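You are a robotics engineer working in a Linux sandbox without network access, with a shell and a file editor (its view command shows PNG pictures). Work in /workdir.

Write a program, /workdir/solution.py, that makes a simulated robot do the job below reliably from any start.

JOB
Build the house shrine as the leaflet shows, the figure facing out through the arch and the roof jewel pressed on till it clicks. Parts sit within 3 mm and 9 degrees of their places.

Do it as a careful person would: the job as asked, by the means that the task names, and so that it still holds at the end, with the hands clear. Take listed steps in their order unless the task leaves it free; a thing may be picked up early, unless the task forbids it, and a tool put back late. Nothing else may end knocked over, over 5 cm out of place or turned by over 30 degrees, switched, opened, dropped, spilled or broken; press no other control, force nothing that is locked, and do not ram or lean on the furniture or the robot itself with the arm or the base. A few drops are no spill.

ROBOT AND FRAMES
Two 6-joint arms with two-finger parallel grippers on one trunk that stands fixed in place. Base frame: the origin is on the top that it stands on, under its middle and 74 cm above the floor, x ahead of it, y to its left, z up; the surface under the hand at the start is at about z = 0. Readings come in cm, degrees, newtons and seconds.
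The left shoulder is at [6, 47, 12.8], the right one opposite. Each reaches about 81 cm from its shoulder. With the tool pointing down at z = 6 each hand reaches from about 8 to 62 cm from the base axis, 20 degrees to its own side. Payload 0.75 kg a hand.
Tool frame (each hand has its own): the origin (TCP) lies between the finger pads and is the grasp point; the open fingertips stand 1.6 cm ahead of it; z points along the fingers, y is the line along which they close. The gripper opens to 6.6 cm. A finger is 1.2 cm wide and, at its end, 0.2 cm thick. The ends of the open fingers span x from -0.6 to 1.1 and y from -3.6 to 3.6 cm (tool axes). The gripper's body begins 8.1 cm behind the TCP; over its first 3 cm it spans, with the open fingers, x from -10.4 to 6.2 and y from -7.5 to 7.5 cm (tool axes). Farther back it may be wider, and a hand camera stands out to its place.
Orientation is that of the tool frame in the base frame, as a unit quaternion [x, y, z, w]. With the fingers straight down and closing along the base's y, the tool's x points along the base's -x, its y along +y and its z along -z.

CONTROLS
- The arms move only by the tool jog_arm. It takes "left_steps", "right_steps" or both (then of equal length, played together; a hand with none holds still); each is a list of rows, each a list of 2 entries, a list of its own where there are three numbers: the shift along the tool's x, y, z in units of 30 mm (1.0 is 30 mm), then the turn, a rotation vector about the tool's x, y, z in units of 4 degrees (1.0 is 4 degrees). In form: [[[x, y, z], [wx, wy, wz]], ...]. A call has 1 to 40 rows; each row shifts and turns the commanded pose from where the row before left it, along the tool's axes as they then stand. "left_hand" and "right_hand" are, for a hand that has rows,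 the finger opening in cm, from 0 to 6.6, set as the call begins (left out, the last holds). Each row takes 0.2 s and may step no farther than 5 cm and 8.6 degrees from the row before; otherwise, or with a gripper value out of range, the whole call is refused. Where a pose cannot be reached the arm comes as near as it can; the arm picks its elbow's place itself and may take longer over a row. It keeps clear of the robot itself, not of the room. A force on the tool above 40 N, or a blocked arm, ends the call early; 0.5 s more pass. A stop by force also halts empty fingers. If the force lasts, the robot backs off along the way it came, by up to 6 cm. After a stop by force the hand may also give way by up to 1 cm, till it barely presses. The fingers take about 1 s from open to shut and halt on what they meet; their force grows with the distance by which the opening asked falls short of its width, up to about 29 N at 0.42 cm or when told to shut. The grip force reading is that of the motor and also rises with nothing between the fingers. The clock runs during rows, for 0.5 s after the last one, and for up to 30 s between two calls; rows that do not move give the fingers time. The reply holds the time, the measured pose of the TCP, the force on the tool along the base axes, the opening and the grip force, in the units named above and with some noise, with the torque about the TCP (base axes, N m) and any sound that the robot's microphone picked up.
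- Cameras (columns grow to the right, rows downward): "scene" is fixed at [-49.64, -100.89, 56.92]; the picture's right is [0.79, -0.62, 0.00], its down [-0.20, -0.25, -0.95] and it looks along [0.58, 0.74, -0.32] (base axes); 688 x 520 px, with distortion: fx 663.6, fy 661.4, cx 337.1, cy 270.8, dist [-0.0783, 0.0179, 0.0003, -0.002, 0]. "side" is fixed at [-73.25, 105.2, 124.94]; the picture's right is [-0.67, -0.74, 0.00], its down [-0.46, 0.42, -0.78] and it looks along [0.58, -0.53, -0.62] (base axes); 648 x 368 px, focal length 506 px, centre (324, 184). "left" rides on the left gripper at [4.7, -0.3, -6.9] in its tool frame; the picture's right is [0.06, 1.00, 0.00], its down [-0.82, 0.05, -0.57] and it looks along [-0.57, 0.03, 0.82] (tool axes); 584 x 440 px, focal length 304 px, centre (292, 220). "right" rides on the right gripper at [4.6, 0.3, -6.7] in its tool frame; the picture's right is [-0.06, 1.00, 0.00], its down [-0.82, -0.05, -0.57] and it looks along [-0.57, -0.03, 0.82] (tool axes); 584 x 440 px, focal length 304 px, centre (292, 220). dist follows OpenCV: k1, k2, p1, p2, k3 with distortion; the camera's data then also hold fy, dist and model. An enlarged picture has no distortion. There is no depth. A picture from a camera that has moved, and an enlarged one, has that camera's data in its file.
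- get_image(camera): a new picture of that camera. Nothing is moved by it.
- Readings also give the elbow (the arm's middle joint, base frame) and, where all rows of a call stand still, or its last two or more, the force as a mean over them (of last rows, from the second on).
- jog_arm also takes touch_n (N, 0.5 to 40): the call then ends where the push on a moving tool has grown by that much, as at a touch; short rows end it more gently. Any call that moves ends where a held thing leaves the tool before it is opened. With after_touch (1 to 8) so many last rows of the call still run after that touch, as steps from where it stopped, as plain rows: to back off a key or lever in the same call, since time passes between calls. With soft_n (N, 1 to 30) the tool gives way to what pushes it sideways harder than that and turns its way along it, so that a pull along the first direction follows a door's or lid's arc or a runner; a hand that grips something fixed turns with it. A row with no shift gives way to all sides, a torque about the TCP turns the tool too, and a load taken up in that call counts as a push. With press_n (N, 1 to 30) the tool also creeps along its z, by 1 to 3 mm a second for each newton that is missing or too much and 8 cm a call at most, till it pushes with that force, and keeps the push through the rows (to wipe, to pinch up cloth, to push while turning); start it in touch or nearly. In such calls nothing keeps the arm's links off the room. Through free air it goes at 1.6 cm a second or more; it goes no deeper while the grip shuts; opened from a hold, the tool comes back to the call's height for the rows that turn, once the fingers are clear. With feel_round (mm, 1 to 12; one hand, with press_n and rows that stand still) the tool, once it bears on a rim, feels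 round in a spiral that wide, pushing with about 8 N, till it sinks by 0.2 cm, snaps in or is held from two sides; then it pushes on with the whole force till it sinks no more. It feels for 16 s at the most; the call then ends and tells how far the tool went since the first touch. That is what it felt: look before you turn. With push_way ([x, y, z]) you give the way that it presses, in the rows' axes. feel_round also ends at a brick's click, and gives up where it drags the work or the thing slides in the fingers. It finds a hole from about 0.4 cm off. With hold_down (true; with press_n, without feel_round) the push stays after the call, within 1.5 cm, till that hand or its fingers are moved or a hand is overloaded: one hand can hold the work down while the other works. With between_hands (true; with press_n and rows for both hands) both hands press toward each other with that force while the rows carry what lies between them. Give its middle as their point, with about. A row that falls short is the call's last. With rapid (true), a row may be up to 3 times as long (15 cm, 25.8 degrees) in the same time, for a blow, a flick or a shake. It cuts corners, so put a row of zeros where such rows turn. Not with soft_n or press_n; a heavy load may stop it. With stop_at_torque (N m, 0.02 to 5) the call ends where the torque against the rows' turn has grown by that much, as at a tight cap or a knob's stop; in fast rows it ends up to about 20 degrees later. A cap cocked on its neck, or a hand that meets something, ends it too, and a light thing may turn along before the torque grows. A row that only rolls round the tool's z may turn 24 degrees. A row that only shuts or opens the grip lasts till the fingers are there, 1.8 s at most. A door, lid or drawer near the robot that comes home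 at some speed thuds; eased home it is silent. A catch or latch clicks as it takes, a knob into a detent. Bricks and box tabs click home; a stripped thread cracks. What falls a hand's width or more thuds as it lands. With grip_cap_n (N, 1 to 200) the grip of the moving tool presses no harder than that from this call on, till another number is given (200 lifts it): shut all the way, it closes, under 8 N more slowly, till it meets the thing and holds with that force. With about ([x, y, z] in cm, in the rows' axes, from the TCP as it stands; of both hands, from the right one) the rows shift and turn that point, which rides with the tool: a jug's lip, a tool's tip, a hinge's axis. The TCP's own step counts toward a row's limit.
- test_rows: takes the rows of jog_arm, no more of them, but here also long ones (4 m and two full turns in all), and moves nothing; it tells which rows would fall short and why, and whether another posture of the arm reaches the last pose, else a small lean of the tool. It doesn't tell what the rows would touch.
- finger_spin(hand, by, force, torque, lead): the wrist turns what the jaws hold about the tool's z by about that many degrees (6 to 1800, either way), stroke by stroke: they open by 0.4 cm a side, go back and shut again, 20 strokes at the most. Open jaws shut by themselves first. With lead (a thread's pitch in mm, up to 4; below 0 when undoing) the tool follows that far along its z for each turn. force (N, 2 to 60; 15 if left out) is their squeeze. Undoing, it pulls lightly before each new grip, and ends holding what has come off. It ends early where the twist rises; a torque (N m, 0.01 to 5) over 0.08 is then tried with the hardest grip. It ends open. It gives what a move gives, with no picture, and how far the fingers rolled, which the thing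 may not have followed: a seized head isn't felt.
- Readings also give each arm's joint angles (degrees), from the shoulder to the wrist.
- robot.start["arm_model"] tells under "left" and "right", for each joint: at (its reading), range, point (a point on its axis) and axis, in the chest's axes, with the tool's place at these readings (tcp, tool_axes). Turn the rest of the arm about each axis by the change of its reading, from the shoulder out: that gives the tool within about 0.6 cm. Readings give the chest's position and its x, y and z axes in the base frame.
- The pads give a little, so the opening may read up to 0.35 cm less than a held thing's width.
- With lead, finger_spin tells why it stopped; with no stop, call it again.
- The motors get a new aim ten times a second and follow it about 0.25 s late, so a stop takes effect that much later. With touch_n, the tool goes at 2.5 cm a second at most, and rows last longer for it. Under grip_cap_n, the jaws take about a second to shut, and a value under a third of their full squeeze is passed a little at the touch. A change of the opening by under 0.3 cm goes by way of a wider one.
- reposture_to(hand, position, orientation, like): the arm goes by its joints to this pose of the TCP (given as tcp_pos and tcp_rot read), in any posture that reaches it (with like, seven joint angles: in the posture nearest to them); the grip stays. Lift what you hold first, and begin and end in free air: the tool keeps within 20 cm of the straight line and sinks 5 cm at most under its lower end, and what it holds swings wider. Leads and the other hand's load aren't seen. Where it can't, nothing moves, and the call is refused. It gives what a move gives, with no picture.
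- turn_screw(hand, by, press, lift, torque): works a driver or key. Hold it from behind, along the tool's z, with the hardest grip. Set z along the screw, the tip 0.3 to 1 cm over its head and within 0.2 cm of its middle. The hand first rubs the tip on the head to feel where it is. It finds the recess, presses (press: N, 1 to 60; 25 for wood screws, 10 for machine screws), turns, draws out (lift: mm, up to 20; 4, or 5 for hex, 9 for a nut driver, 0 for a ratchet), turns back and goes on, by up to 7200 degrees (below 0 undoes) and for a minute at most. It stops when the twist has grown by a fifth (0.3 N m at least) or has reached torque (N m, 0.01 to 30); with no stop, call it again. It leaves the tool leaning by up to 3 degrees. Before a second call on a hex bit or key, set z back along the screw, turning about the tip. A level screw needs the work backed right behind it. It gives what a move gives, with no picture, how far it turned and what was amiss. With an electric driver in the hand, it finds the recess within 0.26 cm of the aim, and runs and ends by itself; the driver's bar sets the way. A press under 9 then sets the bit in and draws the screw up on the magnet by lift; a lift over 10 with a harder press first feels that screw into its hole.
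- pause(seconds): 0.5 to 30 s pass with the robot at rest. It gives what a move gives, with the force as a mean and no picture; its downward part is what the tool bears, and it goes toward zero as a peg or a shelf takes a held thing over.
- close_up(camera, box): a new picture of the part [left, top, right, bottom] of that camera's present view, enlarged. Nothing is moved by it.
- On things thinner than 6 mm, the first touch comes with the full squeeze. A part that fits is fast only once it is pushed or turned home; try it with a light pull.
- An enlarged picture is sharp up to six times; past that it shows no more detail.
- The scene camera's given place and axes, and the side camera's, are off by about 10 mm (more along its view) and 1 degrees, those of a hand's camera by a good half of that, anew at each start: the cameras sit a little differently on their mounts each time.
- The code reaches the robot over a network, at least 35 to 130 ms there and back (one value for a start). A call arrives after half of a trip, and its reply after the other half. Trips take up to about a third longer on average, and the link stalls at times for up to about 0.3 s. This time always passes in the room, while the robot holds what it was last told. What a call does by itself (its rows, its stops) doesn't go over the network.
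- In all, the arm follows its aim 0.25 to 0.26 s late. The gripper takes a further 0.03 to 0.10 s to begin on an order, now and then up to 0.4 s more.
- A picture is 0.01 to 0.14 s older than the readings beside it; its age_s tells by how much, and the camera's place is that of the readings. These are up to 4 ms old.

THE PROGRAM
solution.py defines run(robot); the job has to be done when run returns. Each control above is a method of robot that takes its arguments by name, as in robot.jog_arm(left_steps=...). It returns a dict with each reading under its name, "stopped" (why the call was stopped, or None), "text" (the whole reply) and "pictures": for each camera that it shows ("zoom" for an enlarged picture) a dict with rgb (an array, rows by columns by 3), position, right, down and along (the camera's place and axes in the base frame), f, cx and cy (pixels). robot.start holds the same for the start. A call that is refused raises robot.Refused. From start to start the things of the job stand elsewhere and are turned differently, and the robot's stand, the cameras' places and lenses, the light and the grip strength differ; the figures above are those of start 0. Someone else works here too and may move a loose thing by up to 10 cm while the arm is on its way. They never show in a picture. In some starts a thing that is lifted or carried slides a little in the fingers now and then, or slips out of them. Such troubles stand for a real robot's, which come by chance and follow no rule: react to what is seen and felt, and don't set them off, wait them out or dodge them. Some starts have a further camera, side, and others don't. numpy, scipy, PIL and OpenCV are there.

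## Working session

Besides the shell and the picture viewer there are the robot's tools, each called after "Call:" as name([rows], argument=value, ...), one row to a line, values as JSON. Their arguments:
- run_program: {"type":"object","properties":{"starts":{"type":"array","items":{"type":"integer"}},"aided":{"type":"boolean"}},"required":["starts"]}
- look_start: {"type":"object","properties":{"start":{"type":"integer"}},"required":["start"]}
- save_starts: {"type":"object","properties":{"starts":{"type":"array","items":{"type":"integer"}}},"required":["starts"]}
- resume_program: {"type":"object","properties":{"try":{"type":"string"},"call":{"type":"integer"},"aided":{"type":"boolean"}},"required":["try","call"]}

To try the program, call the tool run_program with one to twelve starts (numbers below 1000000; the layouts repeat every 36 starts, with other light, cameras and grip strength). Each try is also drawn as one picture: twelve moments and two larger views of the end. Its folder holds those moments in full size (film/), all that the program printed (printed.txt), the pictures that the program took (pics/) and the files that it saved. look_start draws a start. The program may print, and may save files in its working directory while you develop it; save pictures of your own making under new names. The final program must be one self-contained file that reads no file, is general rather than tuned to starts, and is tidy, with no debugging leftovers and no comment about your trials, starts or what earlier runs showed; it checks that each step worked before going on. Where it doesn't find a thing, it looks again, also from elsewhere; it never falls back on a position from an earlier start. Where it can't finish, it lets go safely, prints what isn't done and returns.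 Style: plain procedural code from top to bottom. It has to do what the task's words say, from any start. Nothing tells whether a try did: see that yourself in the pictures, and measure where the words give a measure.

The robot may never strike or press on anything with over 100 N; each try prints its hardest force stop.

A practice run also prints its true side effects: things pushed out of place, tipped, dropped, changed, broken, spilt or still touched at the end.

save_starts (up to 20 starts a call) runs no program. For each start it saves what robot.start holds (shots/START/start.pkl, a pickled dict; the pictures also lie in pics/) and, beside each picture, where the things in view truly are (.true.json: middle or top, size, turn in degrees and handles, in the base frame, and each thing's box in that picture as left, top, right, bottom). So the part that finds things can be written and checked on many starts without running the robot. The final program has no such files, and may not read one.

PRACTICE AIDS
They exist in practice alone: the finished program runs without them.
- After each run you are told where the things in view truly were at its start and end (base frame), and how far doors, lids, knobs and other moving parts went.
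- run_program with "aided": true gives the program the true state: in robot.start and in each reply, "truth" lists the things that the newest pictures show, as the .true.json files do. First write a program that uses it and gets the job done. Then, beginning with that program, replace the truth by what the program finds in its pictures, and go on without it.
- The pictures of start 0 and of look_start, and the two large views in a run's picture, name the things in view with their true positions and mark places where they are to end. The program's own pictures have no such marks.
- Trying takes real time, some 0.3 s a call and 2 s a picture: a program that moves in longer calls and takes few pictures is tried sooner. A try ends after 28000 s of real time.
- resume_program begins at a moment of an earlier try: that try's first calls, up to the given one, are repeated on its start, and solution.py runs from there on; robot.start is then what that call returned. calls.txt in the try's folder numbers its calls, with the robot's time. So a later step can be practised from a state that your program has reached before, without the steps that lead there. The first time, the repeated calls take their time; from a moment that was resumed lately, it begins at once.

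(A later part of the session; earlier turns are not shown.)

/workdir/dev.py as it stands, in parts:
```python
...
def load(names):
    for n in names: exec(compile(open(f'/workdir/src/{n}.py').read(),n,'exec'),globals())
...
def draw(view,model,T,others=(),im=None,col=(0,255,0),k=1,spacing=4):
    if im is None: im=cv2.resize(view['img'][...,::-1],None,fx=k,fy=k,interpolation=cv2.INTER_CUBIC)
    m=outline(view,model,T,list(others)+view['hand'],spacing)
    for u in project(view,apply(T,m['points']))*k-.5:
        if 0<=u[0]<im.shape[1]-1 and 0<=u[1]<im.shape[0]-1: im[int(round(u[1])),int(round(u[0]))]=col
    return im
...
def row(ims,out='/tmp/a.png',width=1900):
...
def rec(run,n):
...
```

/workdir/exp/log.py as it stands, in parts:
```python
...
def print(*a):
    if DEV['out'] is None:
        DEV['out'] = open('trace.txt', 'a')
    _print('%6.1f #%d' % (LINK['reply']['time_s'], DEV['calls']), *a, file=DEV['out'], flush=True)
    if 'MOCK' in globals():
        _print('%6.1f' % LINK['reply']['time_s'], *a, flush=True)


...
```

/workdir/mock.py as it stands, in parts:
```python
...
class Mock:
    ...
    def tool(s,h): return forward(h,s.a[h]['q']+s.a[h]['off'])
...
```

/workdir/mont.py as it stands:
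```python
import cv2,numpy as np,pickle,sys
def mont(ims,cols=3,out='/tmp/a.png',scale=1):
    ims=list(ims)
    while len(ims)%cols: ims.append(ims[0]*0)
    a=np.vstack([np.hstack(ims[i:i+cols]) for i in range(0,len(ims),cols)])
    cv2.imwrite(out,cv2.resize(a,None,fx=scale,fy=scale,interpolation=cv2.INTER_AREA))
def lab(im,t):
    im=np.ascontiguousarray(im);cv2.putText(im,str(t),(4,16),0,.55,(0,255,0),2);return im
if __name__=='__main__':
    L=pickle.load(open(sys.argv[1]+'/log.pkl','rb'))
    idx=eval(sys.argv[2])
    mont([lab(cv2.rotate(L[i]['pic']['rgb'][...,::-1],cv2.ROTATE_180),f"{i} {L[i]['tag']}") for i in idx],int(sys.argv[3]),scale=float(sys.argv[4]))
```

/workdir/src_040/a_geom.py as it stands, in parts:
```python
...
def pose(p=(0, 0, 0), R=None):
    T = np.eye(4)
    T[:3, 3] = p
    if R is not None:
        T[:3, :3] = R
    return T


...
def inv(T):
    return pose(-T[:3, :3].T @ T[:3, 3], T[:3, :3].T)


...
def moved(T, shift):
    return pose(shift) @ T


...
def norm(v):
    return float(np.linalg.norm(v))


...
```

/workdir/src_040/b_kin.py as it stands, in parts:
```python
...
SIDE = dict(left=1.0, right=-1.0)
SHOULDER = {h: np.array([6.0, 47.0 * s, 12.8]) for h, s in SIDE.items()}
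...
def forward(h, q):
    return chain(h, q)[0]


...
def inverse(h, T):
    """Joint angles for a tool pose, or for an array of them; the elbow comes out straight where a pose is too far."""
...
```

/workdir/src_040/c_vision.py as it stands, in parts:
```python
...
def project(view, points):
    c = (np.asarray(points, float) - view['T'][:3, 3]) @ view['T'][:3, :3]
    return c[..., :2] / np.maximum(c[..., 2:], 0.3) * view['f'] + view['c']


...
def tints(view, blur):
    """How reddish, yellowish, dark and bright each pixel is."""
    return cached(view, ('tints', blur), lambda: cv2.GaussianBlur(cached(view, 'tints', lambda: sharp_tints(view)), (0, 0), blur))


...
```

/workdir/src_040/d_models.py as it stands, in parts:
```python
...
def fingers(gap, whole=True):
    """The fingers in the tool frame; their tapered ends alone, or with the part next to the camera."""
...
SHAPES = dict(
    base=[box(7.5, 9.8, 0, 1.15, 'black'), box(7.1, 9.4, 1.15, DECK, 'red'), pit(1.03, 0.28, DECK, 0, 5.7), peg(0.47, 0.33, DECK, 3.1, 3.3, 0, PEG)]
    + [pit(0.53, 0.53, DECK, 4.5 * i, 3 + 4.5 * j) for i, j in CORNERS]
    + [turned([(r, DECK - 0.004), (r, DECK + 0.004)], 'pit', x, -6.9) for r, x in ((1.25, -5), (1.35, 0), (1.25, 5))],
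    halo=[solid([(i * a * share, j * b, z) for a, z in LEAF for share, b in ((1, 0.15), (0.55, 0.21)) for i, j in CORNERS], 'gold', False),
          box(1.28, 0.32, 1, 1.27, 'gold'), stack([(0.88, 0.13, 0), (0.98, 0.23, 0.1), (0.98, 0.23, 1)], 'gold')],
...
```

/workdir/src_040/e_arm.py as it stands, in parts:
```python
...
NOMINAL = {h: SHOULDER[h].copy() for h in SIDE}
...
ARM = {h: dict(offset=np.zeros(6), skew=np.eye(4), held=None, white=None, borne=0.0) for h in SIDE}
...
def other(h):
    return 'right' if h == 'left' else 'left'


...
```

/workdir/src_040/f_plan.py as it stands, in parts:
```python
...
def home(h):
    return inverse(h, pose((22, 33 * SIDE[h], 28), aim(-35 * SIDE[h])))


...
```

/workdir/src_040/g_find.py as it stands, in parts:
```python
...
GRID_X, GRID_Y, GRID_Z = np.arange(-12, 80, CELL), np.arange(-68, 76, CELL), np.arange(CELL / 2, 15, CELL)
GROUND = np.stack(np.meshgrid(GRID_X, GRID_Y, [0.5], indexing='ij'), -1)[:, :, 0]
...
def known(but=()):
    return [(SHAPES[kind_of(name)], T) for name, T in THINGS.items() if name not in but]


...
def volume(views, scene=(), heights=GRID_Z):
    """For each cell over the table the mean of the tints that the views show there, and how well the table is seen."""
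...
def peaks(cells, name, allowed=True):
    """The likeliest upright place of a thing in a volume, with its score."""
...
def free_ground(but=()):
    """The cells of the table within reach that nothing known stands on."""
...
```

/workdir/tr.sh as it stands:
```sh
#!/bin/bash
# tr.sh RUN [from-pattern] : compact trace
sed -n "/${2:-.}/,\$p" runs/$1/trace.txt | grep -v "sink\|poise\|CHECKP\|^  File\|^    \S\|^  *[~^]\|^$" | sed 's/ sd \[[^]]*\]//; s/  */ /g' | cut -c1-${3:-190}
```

Call:
run_program(starts=[6025,6032,6040,6041,6043,6044,6046,6047])

```text
start 6025: the program ran to its end; ended at 1666 s after 1019 calls; force stops 0; side effects: none; picture: runs/040_start6025/film.png
truly, at the start (base frame, cm): shrine base middle [39.7, -1.1, 1.7], turned -98.0 degrees; lotus seat middle [15.1, -5.0, 1.3], turned -154.0 degrees; robed figure middle [58.6, -21.3, 3.7], turned -144.0 degrees; leaf halo middle [34.6, -41.9, 6.6], turned 4.0 degrees; lattice panel middle [33.4, -24.2, 6.5], turned 4.0 degrees; arch panel middle [33.7, -28.5, 6.5], turned 4.0 degrees; lattice panel middle [34.0, -32.9, 6.5], turned 4.0 degrees; plain panel middle [34.3, -37.3, 6.5], turned 4.0 degrees; grooved post middle [22.1, 32.7, 8.0], turned -115.0 degrees; grooved post middle [20.0, 28.2, 8.0], turned -115.0 degrees; grooved post middle [17.9, 23.7, 8.0], turned -115.0 degrees; grooved post middle [15.7, 19.2, 8.0], turned -115.0 degrees; ceiling board middle [37.0, 21.7, 1.2], turned -109.0 degrees; shrine roof middle [44.3, 42.1, 3.0], turned 22.0 degrees; candlestick middle [50.3, -15.6, 3.2], turned 150.0 degrees; candlestick middle [31.3, -13.3, 3.2], turned 36.0 degrees
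truly, at the end (base frame, cm): shrine base middle [22.3, -4.6, 1.7], turned -75.0 degrees; lotus seat middle [24.9, -3.9, 3.7], turned -76.0 degrees; robed figure middle [24.9, -3.9, 7.8], turned -76.0 degrees; leaf halo middle [27.8, -3.1, 7.0], turned -76.0 degrees; lattice panel middle [26.4, -8.2, 8.3], turned 15.0 degrees; arch panel middle [20.9, -5.0, 8.3], turned 105.0 degrees; lattice panel middle [24.2, 0.5, 8.3], turned 14.0 degrees; plain panel middle [29.6, -2.7, 8.3], turned 104.0 degrees; grooved post middle [28.5, 1.6, 8.4], turned -75.0 degrees; grooved post middle [30.7, -7.1, 8.4], turned 105.0 degrees; grooved post middle [19.7, -0.6, 8.4], turned 15.0 degrees; grooved post middle [22.0, -9.3, 8.4], turned 12.0 degrees; ceiling board middle [25.2, -3.9, 15.6], turned 105.0 degrees; shrine roof middle [25.2, -3.9, 18.4], turned -165.0 degrees; candlestick middle [14.4, -1.4, 5.0], turned 135.0 degrees; candlestick middle [16.9, -11.1, 5.0], turned -69.0 degrees
built 18 True  ha. lo. fi. po. po. po. po. pl. la. la. ar. bo. ca. ca. li. ce. ro. je~. cpu 162 MB 445

start 6032: the program ran to its end; ended at 1883 s after 1209 calls; force stops 0; side effects: none; picture: runs/040_start6032/film.png
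truly, at the start (base frame, cm): shrine base middle [14.2, 1.9, 1.7], turned 178.0 degrees; lotus seat middle [35.8, 15.9, 1.3], turned -10.0 degrees; robed figure middle [44.0, 16.0, 3.7], turned -177.0 degrees; leaf halo middle [30.4, -33.6, 6.6], turned -9.0 degrees; lattice panel middle [33.1, -16.1, 6.5], turned -9.0 degrees; arch panel middle [32.4, -20.4, 6.5], turned -9.0 degrees; lattice panel middle [31.7, -24.8, 6.5], turned -9.0 degrees; plain panel middle [31.1, -29.1, 6.5], turned -9.0 degrees; grooved post middle [13.9, 33.4, 8.0], turned -53.0 degrees; grooved post middle [16.9, 29.4, 8.0], turned -53.0 degrees; grooved post middle [19.9, 25.3, 8.0], turned -53.0 degrees; grooved post middle [22.8, 21.3, 8.0], turned -53.0 degrees; ceiling board middle [37.4, 30.3, 1.2], turned -7.0 degrees; shrine roof middle [33.0, 50.3, 3.0], turned -15.0 degrees; candlestick middle [10.1, -20.4, 3.2], turned 93.0 degrees; candlestick middle [16.5, -30.8, 3.2], turned 50.0 degrees
truly, at the end (base frame, cm): shrine base middle [18.4, -4.9, 1.7], turned 178.0 degrees; lotus seat middle [18.3, -7.6, 3.7], turned -91.0 degrees; robed figure middle [18.3, -7.6, 7.8], turned 179.0 degrees; lattice panel middle [13.7, -7.7, 8.3], turned -92.0 degrees; arch panel middle [18.3, -3.4, 8.3], turned 178.0 degrees; lattice panel middle [22.8, -8.0, 8.3], turned -91.0 degrees; plain panel middle [18.2, -12.3, 8.3], turned -2.0 degrees; grooved post middle [22.7, -12.5, 8.4], turned -91.0 degrees; grooved post middle [13.6, -12.3, 8.4], turned -90.0 degrees; grooved post middle [22.9, -3.5, 8.4], turned -92.0 degrees; grooved post middle [13.9, -3.3, 8.4], turned -92.0 degrees; ceiling board middle [18.3, -7.9, 15.6], turned 178.0 degrees; shrine roof middle [18.2, -7.9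, 18.4], turned -2.0 degrees; candlestick middle [23.6, 2.0, 5.0], turned -104.0 degrees; candlestick middle [13.6, 2.2, 5.0], turned -51.0 degrees; censer middle [18.6, 2.0, 3.2], turned 142.0 degrees
built 18 True  ha. lo. fi. pox. po. po. po. plfxfxfxfxfxfxfxfxfxfx. la. la. ar. bo. ca. ca. li. ce. ro. je~. cpu 211 MB 446

start 6040: the program ran to its end; ended at 1755 s after 1091 calls; force stops 0; side effects: none; picture: runs/040_start6040/film.png
truly, at the start (base frame, cm): shrine base middle [38.1, 0.9, 1.7], turned -12.0 degrees; lotus seat middle [27.2, -15.1, 1.3], turned 117.0 degrees; robed figure middle [19.8, 0.4, 3.7], turned -98.0 degrees; leaf halo middle [42.3, -40.5, 6.6], turned -10.0 degrees; lattice panel middle [45.2, -23.0, 6.5], turned -10.0 degrees; arch panel middle [44.5, -27.3, 6.5], turned -10.0 degrees; lattice panel middle [43.8, -31.7, 6.5], turned -10.0 degrees; plain panel middle [43.0, -36.0, 6.5], turned -10.0 degrees; grooved post middle [27.5, 36.2, 8.0], turned -120.0 degrees; grooved post middle [25.0, 31.8, 8.0], turned -120.0 degrees; grooved post middle [22.5, 27.5, 8.0], turned -120.0 degrees; grooved post middle [20.1, 23.2, 8.0], turned -120.0 degrees; ceiling board middle [42.1, 23.2, 1.2], turned -50.0 degrees; shrine roof middle [48.2, 43.1, 3.0], turned 94.0 degrees; candlestick middle [19.9, -8.6, 3.2], turned -116.0 degrees; candlestick middle [52.7, -49.4, 3.2], turned -28.0 degrees
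truly, at the end (base frame, cm): shrine base middle [20.8, -2.8, 1.7], turned 12.0 degrees; lotus seat middle [20.2, -0.1, 3.7], turned 103.0 degrees; robed figure middle [20.2, -0.1, 7.8], turned 13.0 degrees; leaf halo middle [19.6, 2.8, 7.0], turned -168.0 degrees; lattice panel middle [24.5, 1.1, 8.3], turned 102.0 degrees; arch panel middle [21.1, -4.3, 8.3], turned -168.0 degrees; lattice panel middle [15.7, -0.9, 8.3], turned 102.0 degrees; plain panel middle [19.1, 4.6, 8.3], turned 12.0 degrees; grooved post middle [14.8, 3.6, 8.4], turned 12.0 degrees; grooved post middle [23.5, 5.5, 8.4], turned 12.0 degrees; grooved post middle [16.7, -5.3, 8.4], turned 102.0 degrees; grooved post middle [25.5, -3.3, 8.4], turned -168.0 degrees; ceiling board middle [20.1, 0.1, 15.6], turned -78.0 degrees; shrine roof middle [20.0, 0.1, 18.4], turned 12.0 degrees; candlestick middle [17.3, -10.6, 5.0], turned -76.0 degrees; candlestick middle [27.2, -8.4, 5.0], turned 69.0 degrees
built 18 True  ha. lo. fi. po. po. pox. po. pl. la. la. ar. bo. ca. ca. li. ce. rox. je~. cpu 172 MB 463

start 6041: the program ran to its end; ended at 445 s after 233 calls; force stops 0; side effects: none; picture: runs/040_start6041/film.png
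truly, at the start (base frame, cm): shrine base middle [17.9, 4.3, 1.7], turned 8.0 degrees; lotus seat middle [43.3, 0.2, 1.3], turned 63.0 degrees; robed figure middle [30.6, 6.8, 3.7], turned -122.0 degrees; leaf halo middle [38.4, -28.1, 6.6], turned 34.0 degrees; lattice panel middle [28.6, -13.3, 6.5], turned 34.0 degrees; arch panel middle [31.0, -17.0, 6.5], turned 34.0 degrees; lattice panel middle [33.4, -20.7, 6.5], turned 34.0 degrees; plain panel middle [35.9, -24.3, 6.5], turned 34.0 degrees; grooved post middle [20.6, 37.0, 8.0], turned -93.0 degrees; grooved post middle [20.4, 32.0, 8.0], turned -93.0 degrees; grooved post middle [20.1, 27.0, 8.0], turned -93.0 degrees; grooved post middle [19.9, 22.0, 8.0], turned -93.0 degrees; ceiling board middle [38.5, 26.0, 1.2], turned 89.0 degrees; shrine roof middle [44.9, 45.6, 3.0], turned 81.0 degrees; candlestick middle [19.0, -39.5, 3.2], turned 88.0 degrees; candlestick middle [20.2, -15.7, 3.2], turned -122.0 degrees
truly, at the end (base frame, cm): shrine base middle [17.9, 4.3, 1.7], turned 8.0 degrees; lotus seat middle [43.3, 0.2, 1.3], turned 63.0 degrees; robed figure middle [30.6, 6.8, 3.7], turned -122.0 degrees; leaf halo middle [38.4, -28.1, 6.6], turned 34.0 degrees; lattice panel middle [28.6, -13.3, 6.5], turned 34.0 degrees; arch panel middle [31.0, -17.0, 6.5], turned 34.0 degrees; lattice panel middle [33.4, -20.7, 6.5], turned 34.0 degrees; plain panel middle [35.9, -24.3, 6.5], turned 34.0 degrees; grooved post middle [20.6, 37.0, 8.0], turned -93.0 degrees; grooved post middle [20.4, 32.0, 8.0], turned -93.0 degrees; grooved post middle [20.1, 27.0, 8.0], turned -93.0 degrees; grooved post middle [19.9, 22.0, 8.0], turned -93.0 degrees; ceiling board middle [38.5, 26.0, 1.2], turned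 89.0 degrees; shrine roof middle [44.9, 45.6, 3.0], turned 81.0 degrees; candlestick middle [19.0, -39.5, 3.2], turned 88.0 degrees; candlestick middle [20.2, -15.7, 3.2], turned -122.0 degrees
built 0 False  cpu 90 MB 523

start 6043: the program ran to its end; ended at 1686 s after 1073 calls; force stops 0; side effects: none; picture: runs/040_start6043/film.png
truly, at the start (base frame, cm): shrine base middle [37.9, 2.4, 1.7], turned -90.0 degrees; lotus seat middle [20.3, 2.4, 1.3], turned 168.0 degrees; robed figure middle [58.5, -28.8, 3.7], turned 90.0 degrees; leaf halo middle [39.5, -38.2, 6.6], turned 0.0 degrees; lattice panel middle [39.6, -20.4, 6.5], turned 0.0 degrees; arch panel middle [39.6, -24.8, 6.5], turned 0.0 degrees; lattice panel middle [39.5, -29.2, 6.5], turned 0.0 degrees; plain panel middle [39.5, -33.6, 6.5], turned 0.0 degrees; grooved post middle [20.0, 29.6, 8.0], turned -76.0 degrees; grooved post middle [21.2, 24.8, 8.0], turned -76.0 degrees; grooved post middle [22.4, 19.9, 8.0], turned -76.0 degrees; grooved post middle [23.6, 15.1, 8.0], turned -76.0 degrees; ceiling board middle [39.4, 18.9, 1.2], turned -91.0 degrees; shrine roof middle [53.1, 44.8, 3.0], turned -11.0 degrees; candlestick middle [42.2, -48.2, 3.2], turned -119.0 degrees; candlestick middle [24.0, -40.8, 3.2], turned -112.0 degrees
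truly, at the end (base frame, cm): shrine base middle [27.2, -2.8, 1.7], turned -67.0 degrees; lotus seat middle [29.7, -1.8, 3.7], turned 24.0 degrees; robed figure middle [29.7, -1.7, 7.8], turned -66.0 degrees; leaf halo middle [32.4, -0.5, 7.0], turned 113.0 degrees; lattice panel middle [31.6, -5.8, 8.3], turned -157.0 degrees; arch panel middle [25.8, -3.3, 8.3], turned -67.0 degrees; lattice panel middle [28.1, 2.5, 8.3], turned 23.0 degrees; plain panel middle [34.1, 0.1, 8.3], turned 113.0 degrees; grooved post middle [27.5, -7.6, 8.4], turned 23.0 degrees; grooved post middle [24.0, 0.8, 8.4], turned 23.0 degrees; grooved post middle [35.9, -4.0, 8.4], turned -67.0 degrees; grooved post middle [32.3, 4.3, 8.4], turned -67.0 degrees; ceiling board middle [29.9, -1.7, 15.6], turned 23.0 degrees; shrine roof middle [29.9, -1.7, 18.4], turned -67.0 degrees; candlestick middle [22.8, -10.1, 5.0], turned -83.0 degrees; candlestick middle [18.8, -0.9, 5.0], turned -90.0 degrees
built 18 True  ha. lo. fi. po. po. po. po. pl. la. la. ar. bo. ca. ca. li. ce. ro. je~. cpu 166 MB 457

start 6044: the program ran to its end; ended at 1700 s after 1021 calls; force stops 0; side effects: none; picture: runs/040_start6044/film.png
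truly, at the start (base frame, cm): shrine base middle [29.6, 6.8, 1.7], turned -91.0 degrees; lotus seat middle [45.7, -5.2, 1.3], turned -39.0 degrees; robed figure middle [34.1, -9.3, 3.7], turned 108.0 degrees; leaf halo middle [39.8, -34.8, 6.6], turned 0.0 degrees; lattice panel middle [39.8, -17.0, 6.5], turned 0.0 degrees; arch panel middle [39.8, -21.4, 6.5], turned 0.0 degrees; lattice panel middle [39.8, -25.8, 6.5], turned 0.0 degrees; plain panel middle [39.8, -30.2, 6.5], turned 0.0 degrees; grooved post middle [20.3, 33.5, 8.0], turned -112.0 degrees; grooved post middle [18.4, 28.8, 8.0], turned -112.0 degrees; grooved post middle [16.6, 24.2, 8.0], turned -112.0 degrees; grooved post middle [14.7, 19.5, 8.0], turned -112.0 degrees; ceiling board middle [39.6, 23.2, 1.2], turned -88.0 degrees; shrine roof middle [52.5, 44.5, 3.0], turned 71.0 degrees; candlestick middle [45.8, 7.5, 3.2], turned 87.0 degrees; candlestick middle [47.4, -22.7, 3.2], turned 109.0 degrees
truly, at the end (base frame, cm): shrine base middle [22.7, -2.5, 1.7], turned -68.0 degrees; lotus seat middle [25.2, -1.4, 3.7], turned -68.0 degrees; robed figure middle [25.2, -1.4, 7.8], turned -68.0 degrees; leaf halo middle [27.9, -0.3, 7.0], turned -68.0 degrees; lattice panel middle [27.2, -5.4, 8.3], turned -157.0 degrees; arch panel middle [21.3, -3.0, 8.3], turned -67.0 degrees; lattice panel middle [23.8, 2.9, 8.3], turned -158.0 degrees; plain panel middle [29.6, 0.4, 8.3], turned 112.0 degrees; grooved post middle [23.0, -7.2, 8.4], turned -158.0 degrees; grooved post middle [19.6, 1.1, 8.4], turned 114.0 degrees; grooved post middle [31.3, -3.7, 8.4], turned 112.0 degrees; grooved post middle [27.9, 4.6, 8.4], turned 112.0 degrees; ceiling board middle [25.5, -1.3, 15.6],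 turned 23.0 degrees; shrine roof middle [25.5, -1.3, 18.4], turned 23.0 degrees; candlestick middle [14.4, -0.5, 5.0], turned 153.0 degrees; candlestick middle [18.2, -9.7, 5.0], turned 116.0 degrees
built 18 True  ha. lo. fi. po. po. po. po. pl. la. la. ar. bo. ca. ca. li. ce. ro. je~. cpu 168 MB 450

start 6046: the program ran to its end; ended at 1599 s after 997 calls; force stops 0; side effects: none; picture: runs/040_start6046/film.png
truly, at the start (base frame, cm): shrine base middle [35.2, 0.3, 1.7], turned -93.0 degrees; lotus seat middle [50.3, -8.9, 1.3], turned -15.0 degrees; robed figure middle [17.4, -21.1, 3.7], turned 56.0 degrees; leaf halo middle [39.2, -44.1, 6.6], turned 3.0 degrees; lattice panel middle [38.2, -26.3, 6.5], turned 3.0 degrees; arch panel middle [38.4, -30.7, 6.5], turned 3.0 degrees; lattice panel middle [38.7, -35.1, 6.5], turned 3.0 degrees; plain panel middle [38.9, -39.5, 6.5], turned 3.0 degrees; grooved post middle [27.3, 33.7, 8.0], turned -119.0 degrees; grooved post middle [24.9, 29.3, 8.0], turned -119.0 degrees; grooved post middle [22.4, 24.9, 8.0], turned -119.0 degrees; grooved post middle [20.0, 20.6, 8.0], turned -119.0 degrees; ceiling board middle [45.3, 18.4, 1.2], turned -79.0 degrees; shrine roof middle [44.4, 40.3, 3.0], turned 161.0 degrees; candlestick middle [57.7, -22.5, 3.2], turned 177.0 degrees; candlestick middle [27.3, -24.5, 3.2], turned 76.0 degrees
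truly, at the end (base frame, cm): shrine base middle [23.7, -4.9, 1.7], turned -69.0 degrees; lotus seat middle [26.2, -3.9, 3.7], turned -69.0 degrees; robed figure middle [26.2, -3.9, 7.8], turned -67.0 degrees; leaf halo middle [29.0, -2.8, 7.0], turned -69.0 degrees; lattice panel middle [28.1, -8.0, 8.3], turned 20.0 degrees; arch panel middle [22.3, -5.4, 8.3], turned 111.0 degrees; lattice panel middle [24.9, 0.5, 8.3], turned 21.0 degrees; plain panel middle [30.7, -2.3, 8.3], turned 111.0 degrees; grooved post middle [23.8, -9.6, 8.4], turned -159.0 degrees; grooved post middle [20.7, -1.2, 8.4], turned 22.0 degrees; grooved post middle [32.3, -6.5, 8.4], turned 111.0 degrees; grooved post middle [29.1, 2.0, 8.4], turned 111.0 degrees; ceiling board middle [26.5, -3.9, 15.6], turned 21.0 degrees; shrine roof middle [26.5, -3.9, 18.4], turned -160.0 degrees; candlestick middle [19.0, -11.9, 5.0], turned -178.0 degrees; candlestick middle [15.5, -2.6, 5.0], turned 52.0 degrees
built 18 True  ha. lo. fi. po. po. po. po. pl. la. la. ar. bo. ca. ca. li. ce. ro. je~. cpu 164 MB 461

start 6047: the program ran to its end; ended at 2000 s after 1248 calls; force stops 1, the hardest at 40 N; side effects: none; picture: runs/040_start6047/film.png
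truly, at the start (base frame, cm): shrine base middle [39.6, 0.2, 1.7], turned -78.0 degrees; lotus seat middle [17.0, 10.5, 1.3], turned -122.0 degrees; robed figure middle [36.5, -16.1, 3.7], turned -127.0 degrees; leaf halo middle [38.2, -39.6, 6.6], turned 4.0 degrees; lattice panel middle [37.0, -21.9, 6.5], turned 4.0 degrees; arch panel middle [37.3, -26.3, 6.5], turned 4.0 degrees; lattice panel middle [37.6, -30.7, 6.5], turned 4.0 degrees; plain panel middle [37.9, -35.1, 6.5], turned 4.0 degrees; grooved post middle [26.7, 36.3, 8.0], turned -90.0 degrees; grooved post middle [26.7, 31.3, 8.0], turned -90.0 degrees; grooved post middle [26.7, 26.3, 8.0], turned -90.0 degrees; grooved post middle [26.7, 21.3, 8.0], turned -90.0 degrees; ceiling board middle [39.0, 18.0, 1.2], turned 180.0 degrees; shrine roof middle [44.7, 38.9, 3.0], turned 33.0 degrees; candlestick middle [24.5, -8.2, 3.2], turned 38.0 degrees; candlestick middle [22.6, -44.7, 3.2], turned -27.0 degrees
truly, at the end (base frame, cm): shrine base middle [24.7, -5.1, 1.7], turned -66.0 degrees; lotus seat middle [27.3, -4.0, 3.7], turned -156.0 degrees; robed figure middle [27.3, -4.0, 7.8], turned -65.0 degrees; leaf halo middle [30.0, -2.8, 7.0], turned -66.0 degrees; lattice panel middle [29.2, -8.0, 8.3], turned -156.0 degrees; arch panel middle [23.4, -5.6, 8.3], turned 114.0 degrees; lattice panel middle [25.6, 0.2, 8.3], turned 24.0 degrees; plain panel middle [31.6, -2.1, 8.3], turned 114.0 degrees; grooved post middle [25.2, -9.8, 8.4], turned -156.0 degrees; grooved post middle [21.5, -1.6, 8.4], turned 114.0 degrees; grooved post middle [33.4, -6.2, 8.4], turned 114.0 degrees; grooved post middle [29.8, 2.1, 8.4], turned 114.0 degrees; ceiling board middle [27.5, -3.9, 15.6],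 turned -66.0 degrees; shrine roof middle [27.6, -3.9, 18.4], turned 114.0 degrees; candlestick middle [20.5, -12.4, 5.0], turned -119.0 degrees; candlestick middle [16.5, -3.3, 5.0], turned 117.0 degrees
built 18 True  ha. lo. fi. po. poxx. poxx!. po. pl. la. la. ar. bo. ca. ca. li. ce. ro. je~. cpu 236 MB 451
```

```bash
cd /workdir; ./tr.sh 040_start6041 . 150 | head -80
```

```text
 116.0 #72 leaflet peak 0.16 [49.5 6.5]
 127.6 #78 examined leaflet [49.32 6.86 0.03] -0.4 2 share 0.80 suits 0.00
 127.6 #78 rack peak 0.43 [ 33. -20.5]
 136.9 #84 examined rack [ 33.05 -20.49 -0.03] 33.4 2 share 0.75 suits 0.58
 136.9 #84 holder peak 0.61 [20. 29.5]
 145.8 #90 examined holder [19.94 29.57 -0.03] 87.2 2 share 0.89 suits 0.45
 145.8 #90 roof peak 0.34 [45. 45.5]
 156.4 #96 examined roof [44.73 45.62 -0.05] 80.3 2 share 0.76 suits 0.11
 167.5 #102 examined roof [44.66 45.5 0.06] 170.5 2 share 0.83 suits 0.17
 167.5 #102 ceiling peak 1.04 [38.5 26. ]
 178.7 #108 examined ceiling [38.35 25.93 0.02] -1.2 2 share 0.90 suits 0.62
 182.5 #111 figure peak 0.58 [30. 7.]
 200.6 #120 examined figure [30.29 6.86 0.02] -122.8 3 share 0.72 suits 0.30
 200.6 #120 candlestick 1 peak 0.81 [ 20. -15.5]
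 218.1 #126 examined candlestick 1 [ 19.76 -15.58 -0.03] 0.0 2 share 0.96 suits 0.65
 218.1 #126 candlestick 2 peak 0.65 [ 18.5 -39.5]
 228.3 #132 examined candlestick 2 [ 18.46 -39.31 -0.01] 0.0 2 share 0.95 suits 0.47
 228.3 #132 bowl peak 0.51 [ 9.5 36.5]
 237.0 #138 examined bowl [ 9.71 37.87 0.04] -0.0 2 share 0.06 suits 0.04
 237.0 #138 lotus peak 0.78 [43. 0.]
 247.9 #144 examined lotus [42.99 0.22 -0.02] 62.4 2 share 0.90 suits 0.60
 247.9 #144 lid peak 0.70 [ 29. -37.5]
 258.3 #150 examined lid [ 29. -37.41 -0.05] 0.0 2 share 0.93 suits 0.74
 258.3 #150 jewel peak 0.78 [ 4.5 10.5]
 266.9 #156 examined jewel [ 4.58 10.78 -0.03] -0.0 2 share 0.99 suits 0.69
 273.7 #159 bowl peak 0.47 [27. 6.]
 286.0 #165 examined bowl [26.74 5.69 0. ] 0.0 2 share 0.14 suits 0.08
 297.0 #171 bowl peak 0.46 [47. 0.]
 312.3 #177 examined bowl [47.48 0.08 -0.01] 0.0 2 share 0.16 suits 0.04
 335.8 #189 bowl peak 0.41 [25. 32.]
 351.4 #195 examined bowl [25.05 31.72 -0.02] -0.0 2 share 0.07 suits 0.03
 358.6 #198 bowl peak 0.43 [24.5 26. ]
 370.5 #204 examined bowl [24.99 25.87 -0.02] -0.0 2 share 0.10 suits 0.04
 370.5 #204 bowl peak 0.41 [25. 35.5]
 383.0 #210 examined bowl [25.43 34.77 -0.01] 0.0 2 share 0.12 suits 0.06
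 383.0 #210 bowl peak 0.41 [ 7. 36.5]
 397.7 #216 examined bowl [ 7.22 36.5 0. ] -0.0 2 share 0.05 suits 0.01
 397.7 #216 bowl peak 0.44 [27. 6.]
 412.9 #222 examined bowl [26.69 6.21 -0.02] 0.0 2 share 0.12 suits 0.08
 412.9 #222 bowl peak 0.45 [47. -0.5]
 428.4 #228 examined bowl [47.53 -0.52 0.02] 0.0 2 share 0.15 suits 0.09
 428.4 #228 Stopped: not found: bowl
 444.6 #233 Not done: halo, lotus, figure, post 1, post 2, post 3, post 4, plain, lattice 1, lattice 2, arch, bowl, candlestick 1, candlestick 2, lid,
```

View /workdir/runs/040_start6041/film.png

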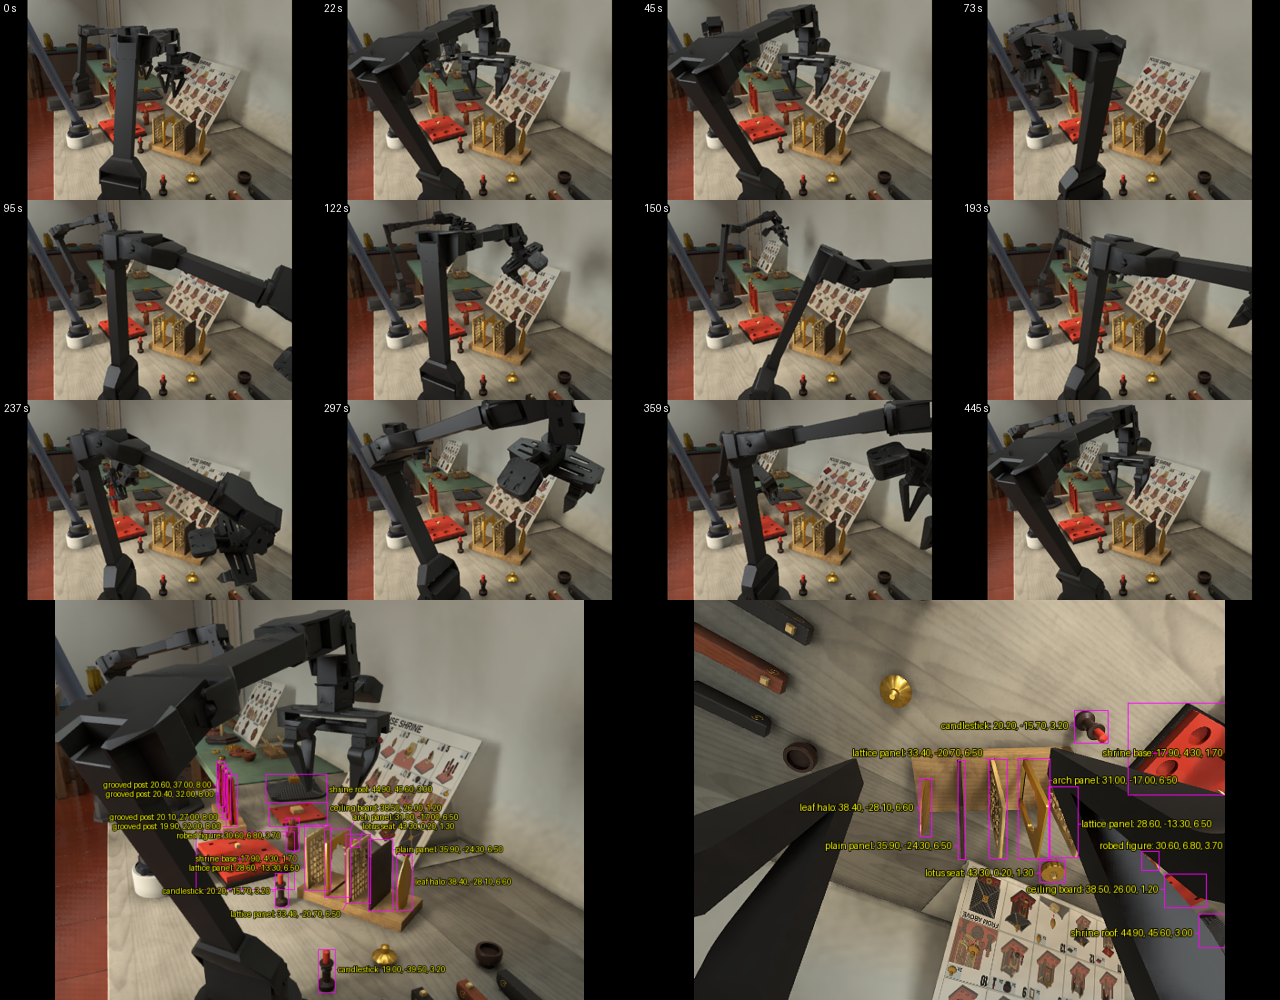

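```bash
cd /workdir; ls runs/040_start6041 runs/040_start6041/pics | head -30; ls runs/040_start6041/pics | wc -l; cat layouts.py | head -30; sed -n '/^def rec/,/^def /p' dev.py; cat src/h_learn.py; ls runs/040_start6041/pics/*.json | tail -1 | xargs cat
```

```text
runs/040_start6041:
calls.txt
film
film.png
pics
printed.txt
rec
solution.py
trace.txt

runs/040_start6041/pics:
000_left.json
000_left.png
000_right.json
000_right.png
000_scene.json
000_scene.png
000_side.json
000_side.png
006_left.json
006_left.png
009_left.json
009_left.png
013_left.json
013_left.png
018_left.json
018_left.png
021_left.json
021_left.png
025_left.json
156
from dev import *
from tools_truth import truth
NAMES = {'shrine base': 'base', 'lotus seat': 'lotus', 'robed figure': 'figure', 'leaf halo': 'halo', 'lattice panel': 'lattice', 'arch panel': 'arch',
         'plain panel': 'plain', 'grooved post': 'post', 'ceiling board': 'ceiling', 'shrine roof': 'roof', 'candlestick': 'candlestick'}
EXTRA = {3: dict(bowl=(16.5, -6.5), jewel=(30, -13), lid=(32, -31), leaflet=(55, 2.4, 0)),
         13: dict(bowl=(10, -26), jewel=(44.5, -16), lid=(24, -40), leaflet=(55, 6.4, 1)),
         15: dict(bowl=(19.7, -26), jewel=(44, 6.5), lid=(46.5, -16), leaflet=(48.3, 10.3, -1)),
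         35: dict(bowl=(51.5, -28.5), jewel=(12.5, -14), lid=(24, -28), leaflet=(55.3, 2.8, -2))}
STORED0={k:dict(v) for k,v in STORED.items()}
def layout(s):
    "sets THINGS to layout s (true where known, else made up)"
    THINGS.clear();STORED.clear();STORED.update({k:dict(v) for k,v in STORED0.items()})
    logs=sorted(glob.glob(f'/workdir/layouts/{s}.pkl'))
    if logs:
        THINGS.update(pickle.load(open(logs[-1],'rb')))
    else:
        P = lambda t: flat(t['centre'][0], t['centre'][1], 0, t['yaw'])
        by={}
        for t in truth(s): by.setdefault(NAMES[t['name']],[]).append(P(t))
        for k in ('base','lotus','figure','ceiling','roof'): THINGS[k]=by[k][0]
        for i,T in enumerate(by['candlestick']): THINGS[f'candlestick {i+1}']=T
        d=by['arch'][0][:3,3]-by['halo'][0][:3,3];R=flat(0,0,0,np.degrees(np.arctan2(d[1],d[0]))-90)
        put('rack',moved(R,by['halo'][0][:3,3]+unit(d)*8.92))
        p=np.array([T[:3,3] for T in by['post']]);d=p[0]-p[-1]
        put('holder',flat(*p.mean(0),np.degrees(np.arctan2(d[1],d[0]))))
        ex=dict(EXTRA.get(s,{}));rng=np.random.default_rng(s)
        mx=max(apply(T,block_corners(kind_of(n)))[:,0].max() for n,T in THINGS.items() if abs(T[1,3]-4)<21)
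        p=ex.pop('leaflet',(max(52,mx+2),4,0));THINGS['leaflet']=flat(p[0],p[1],0,p[2])@LEANING
        ROOM.update(floor=2.0, wall=THINGS['leaflet'][0, 3] + 17)
        for k in ('bowl','lid','jewel'):
def rect(v,T,w,z0,z1,k=80,axis=None,off=0,step=.5):
    e=apply(inv(T),v['T'][:3,3]);n=unit(e*(1,1,0)) if axis is None else np.array(axis,float)*np.sign(np.dot(axis,e));u=np.cross((0,0,1),n)
    X,Z=np.meshgrid(np.arange(-w,w,1/k)+.5/k,np.arange(z1,z0,-1/k)-.5/k)
    im=sample(v['img'][...,::-1].copy(),project(v,apply(T,X[...,None]*u+Z[...,None]*np.array([0,0,1])+n*off)))
    im=np.uint8(255*(im/255.)**.75);g=im.copy()
    for x in np.arange(-np.floor(w),w,step): cv2.line(g,(int((x+w)*k),0),(int((x+w)*k),im.shape[0]),(0,255,0) if abs(x-round(x))<.01 else (255,200,0))
    for z in np.arange(np.ceil(z0),z1,step):
        cv2.line(g,(0,int((z1-z)*k)),(im.shape[1],int((z1-z)*k)),(0,255,0) if abs(z-round(z))<.01 else (255,200,0))
    im=cv2.addWeighted(im,.65,g,.35,0)
    for z in np.arange(np.ceil(z0),z1): cv2.putText(im,'%d'%z,(2,int((z1-z)*k)-2),0,.45,(255,255,255))
    cv2.putText(im,'el%d'%np.degrees(np.arcsin(unit(e-(0,0,(z0+z1)/2))[2])),(im.shape[1]-60,14),0,.5,(0,0,255),2)
    return im
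def row(ims,out='/tmp/a.png',width=1900):
def rec(run,n):
    "load a recorded gauge/sight: restores the state, returns the record with usable views"
    R=pickle.load(open(glob.glob(f'/workdir/runs/{run}/rec/{n:03d}_*')[0],'rb'));S=pickle.loads(R['state'])
    for h in SIDE: ARM[h].update(S['ARM'][h]); SHOULDER[h][:]=S['SHOULDER'][h]
    for k in ('THINGS','STORED','ROOM'): globals()[k].clear(); globals()[k].update(S[k])
    for v in R['views']:
        v['img']=cv2.imdecode(v['img'],1);v['layers']={}
        if 'hands' in v: v['hand']=[(fingers(g),T) for g,T in zip((v['gap'],ARM[other(v['arm'])]['gap']),v['hands'])]
        else: v['hand']=[(fingers(v['gap']),forward(v['arm'],v['read']+ARM[v['arm']]['offset']))]
    return R
def regauge(run,n,k=1,marks=True):


# ---------------------------------------------------------------- calibrating the arms on the base

def fit_mount(h, view):
    """Find how the camera sits on the gripper from where it sees the fingers."""
    arm = ARM[h]
    model = [solid(apply(inv(arm['mount']), piece['points']), 'black', False) for piece in fingers(arm['gap'], False)]
    views = [dict(v, T=np.eye(4), img=v['img'][:int(0.6 * len(v['img']))], layers={}, hand=[]) for v in view]
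    found = body(model, np.eye(4), spread((0.4, 0.4, 0.8), 0.5))
    search(views, found)
    fit(views, [found])
    if found['share'] > 0.5:
        arm['mount'] = arm['mount'] @ inv(found['T'])


def refreshed(view):
    """The view as the present calibration places it."""
    h = view['arm']
    tool = forward(h, view['read'] + ARM[h]['offset'])
    return dict(view, T=tool @ ARM[h]['mount'], hand=[(view['hand'][0][0], tool)], white=ARM[h]['white'])


def calibrate(views, mounts):
    """Adjust joint offsets, mounts and the base's place till all sightings of the base agree."""
    sigma = np.r_[np.tile(np.r_[1.5, 1.5, 1.5, 4, 4, 4, [0.08] * 3, [0.005] * 3, [0.12] * 3], 2), 50, 50, 5]
    for _ in range(6):
        x = np.concatenate([np.r_[ARM[h]['offset'], between(mounts[h], ARM[h]['mount']), SHOULDER[h] - NOMINAL[h]] for h in SIDE] + [np.zeros(3)])
        H, g = np.diag(sigma ** -2.0), -x / sigma ** 2
        for view in views:
            if 'sighting' in view:
                h = view['arm']
                tool, axes, points = chain(h, view['read'] + ARM[h]['offset'])
                eye = tool @ ARM[h]['mount']
                seen, R = eye @ view['sighting'], tool[:3, :3]
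                J, first = np.zeros((6, 33)), 15 * (h == 'right')
                J[:, first:first + 6] = np.radians(np.vstack([np.cross(axes, seen[:3, 3] - points).T, axes.T]))
                J[:3, first + 6:first + 15] = np.c_[R, np.cross(R.T, seen[:3, 3] - eye[:3, 3]).T, np.eye(3)]
                J[3:, first + 9:first + 12] = R
                J[[0, 1, 5], [30, 31, 32]] = -1
                miss, W = between(seen, THINGS['base']), np.linalg.inv(spread((0.06, 0.06, 0.08), (0.25, 0.25, 0.12)))
                W = W / (1 + np.sqrt(miss @ W @ miss) / 5)
                H, g = H + J.T @ W @ J, g + J.T @ W @ miss
        step = np.linalg.solve(H, g)
        for h, part in zip(SIDE, (step[:15], step[15:30])):
            ARM[h]['offset'] = ARM[h]['offset'] + part[:6]
            ARM[h]['command'] = ARM[h]['command'] + part[:6]
            ARM[h]['mount'] = nudge(ARM[h]['mount'], part[6:12])
            SHOULDER[h] += part[12:]
        THINGS['base'] = nudge(THINGS['base'], np.r_[step[30:32], 0, 0, 0, step[32]])
    take_in(LINK['reply'])


def sight_base(view, guesses, doubt):
    """Note in the view where it shows the base, as seen from the camera."""
    found = max((locate([view], SHAPES['base'], guess, doubt) for guess in guesses), key=lambda b: b['share'])
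    T = found['T']
    shown = np.mean(np.all(np.abs(project(view, apply(T, block_corners('base'))) / view['img'].shape[1::-1] - 0.5) < 0.5, axis=1))
    if found['share'] > 0.72 and shown > 0.7:
        view['sighting'] = inv(view['T']) @ T
        return T
    return None


def first_sight(view):
    """Search a single view for the base."""
    _, T = peaks(volume([view])[0], 'base')
    return sight_base(view, [T @ flat(0, 0, 0, yaw) for yaw in (0, 180)], spread(1.3, 4.0))


def learn_arms():
    """Find the base, and calibrate both arms and cameras on it. Gives the views taken."""
    views, mounts = [], {h: ARM[h]['mount'] for h in SIDE}
    park('right')
    for h in SIDE:
        own, eyes = [], []
        for attempt in range(14):
            sighted = sum('sighting' in v for v in own)
            if sighted == 7:
                break
            points = apply(THINGS['base'], block_corners('base')) if 'base' in THINGS else around(28, 2, 0, 12)
            face(h, points, far=(30, 44), rise=(32, 80), unlike=eyes, skip=['base'])
            own.append(look(h))
            eyes.append(own[-1]['T'][:3, 3])
            ARM[h]['white'] = np.median([whiteness(v['img']) for v in own], axis=0).astype(np.float32)
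            if attempt == 1:
                fit_mount(h, own)
                mounts[h] = ARM[h]['mount']
            own[-1] = refreshed(own[-1])
            T = sight_base(own[-1], [THINGS['base']], spread(1.3, 2.5)) if sighted > 1 else first_sight(own[-1])
            if T is not None:
                THINGS.setdefault('base', flat(T[0, 3], T[1, 3], 0, yaw_of(T)))
                calibrate(views + own, mounts)
        if sum('sighting' in v for v in own) < 4:
            raise Trouble('the %s camera does not find the base' % h)
        views += own
        park(h)
    return [refreshed(v) for v in views]
{"position": [26.68, 4.58, 26.9], "right": [0.7275, 0.5103, 0.4588], "down": [0.3173, -0.8429, 0.4346], "along": [0.6085, -0.1706, -0.7751], "f": 969.0, "cx": 271.3, "cy": 248.7, "age_s": 0.074}
```

```bash
cd /workdir; cat >> dev.py <<'EOF'
def survey_views(run,n):
    "views rebuilt from the pictures of a run, with the calibration of record n"
    import json,re
    rec(run,n);d=f'/workdir/runs/{run}/';views=[];P=lambda j:pose(j['position'],Rotation.from_matrix(np.c_[j['right'],j['down'],j['along']]).as_matrix())
    calls={int(l.split()[0].rstrip(':.')):l for l in open(d+'calls.txt') if l.split() and l.split()[0].rstrip(':.').isdigit()}
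    mounts={h:pose((4.7,-.28*SIDE[h],-6.85),Rotation.from_euler('ZYZ',(176.55*SIDE[h],35.1,-90),degrees=True).as_matrix()) for h in SIDE}
    for p in sorted(glob.glob(d+'pics/*.json')):
        k,cam=os.path.basename(p)[:-5].split('_');k=int(k)
        if k==0: continue
        j=json.load(open(p));h=cam if cam in SIDE else ('left' if 'left' in calls.get(k,'') else 'right')
        q=inverse(h,moved(P(j)@inv(mounts[h]),SHOULDER[h]-NOMINAL[h]))+ARM[h]['offset'];tool=forward(h,q)
        img=cv2.imread(p[:-5]+'.png')[...,::-1].copy()
        views.append(dict(T=tool@ARM[h]['mount'],f=j['f'],c=np.array([j['cx'],j['cy']]),size=np.array(img.shape[1::-1]),img=img,layers={},arm=h,k=k,zoom=cam=='zoom',gap=6.6,hand=[(fingers(6.6),tool)],partner=home(other(h)),white=ARM[h]['white']))
    return views
EOF
sed -n '5,9p;74,80p' runs/040_start6041/calls.txt | cut -c1-150; ls runs/040_start6041/rec | tail -2
cat > t.py <<'EOF'
from dev import *
V=survey_views('040_start6041',19)
print(len(V))
cells,seen=volume(V,known())
fg=free_ground()
print(peaks(cells,'bowl',fg)[0],peaks(cells,'bowl',fg)[1][:2,3])
m=np.linalg.norm(GROUND-(40,-44,0),axis=2)<9
s,T=peaks(cells,'bowl',m);print(s,T[:2,3],fg[np.argmin(abs(GRID_X-T[0,3])),np.argmin(abs(GRID_Y-T[1,3]))],seen[np.argmin(abs(GRID_X-T[0,3])),np.argmin(abs(GRID_Y-T[1,3]))])
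a=np.uint8(np.clip(np.dstack([cells[2,2],seen/8,fg*.4])*255,0,255));a=cv2.resize(a[::-1,::-1],None,fx=4,fy=4,interpolation=0)
ims=[a]
for v in V:
    uv=project(v,T[:3,3])
    if np.all((uv>0)&(uv<v['size'])) and (T[:3,3]-v['T'][:3,3])@v['T'][:3,2]>5:
        im=draw(v,SHAPES['bowl'],T);x,y=np.int32(np.clip(uv,60,v['size']-60));t=np.uint8(tints(v,1.0)[...,[2,1,0]]*255)
        ims.append(cv2.resize(np.vstack([im[y-60:y+60,x-60:x+60],t[y-60:y+60,x-60:x+60]]),None,fx=1.5,fy=1.5));print(v['k'],v['arm'],v['white'],round(norm(T[:3,3]-v['T'][:3,3])))
row(ims)
EOF
python t.py
```

```text
5 5.5 s get_image
6 6.2 s test_rows
7 10.4 s jog_arm
8 10.4 s get_image
9 11.3 s test_rows
74 122.5 s jog_arm
75 122.6 s close_up
76 122.8 s test_rows
77 127.6 s jog_arm
78 127.7 s close_up
79 128.4 s test_rows
80 131.8 s jog_arm
019_examine_bowl.pkl
020_examine_bowl.pkl
74
0.4893325865268707 [47.5  6.5]
0.30100017786026 [ 43.  -44.5] True 7.7076306
6 left [186.5 168.5 142. ] 67
13 left [186.5 168.5 142. ] 82
25 left [186.5 168.5 142. ] 92
74 right [186. 169. 146.] 38
77 right [186. 169. 146.] 47
89 right [186. 169. 146.] 43
93 right [186. 169. 146.] 53
135 right [186. 169. 146.] 38
152 right [186. 169. 146.] 58
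189 right [186. 169. 146.] 46
203 right [186. 169. 146.] 45
213 right [186. 169. 146.] 44
223 right [186. 169. 146.] 44
```

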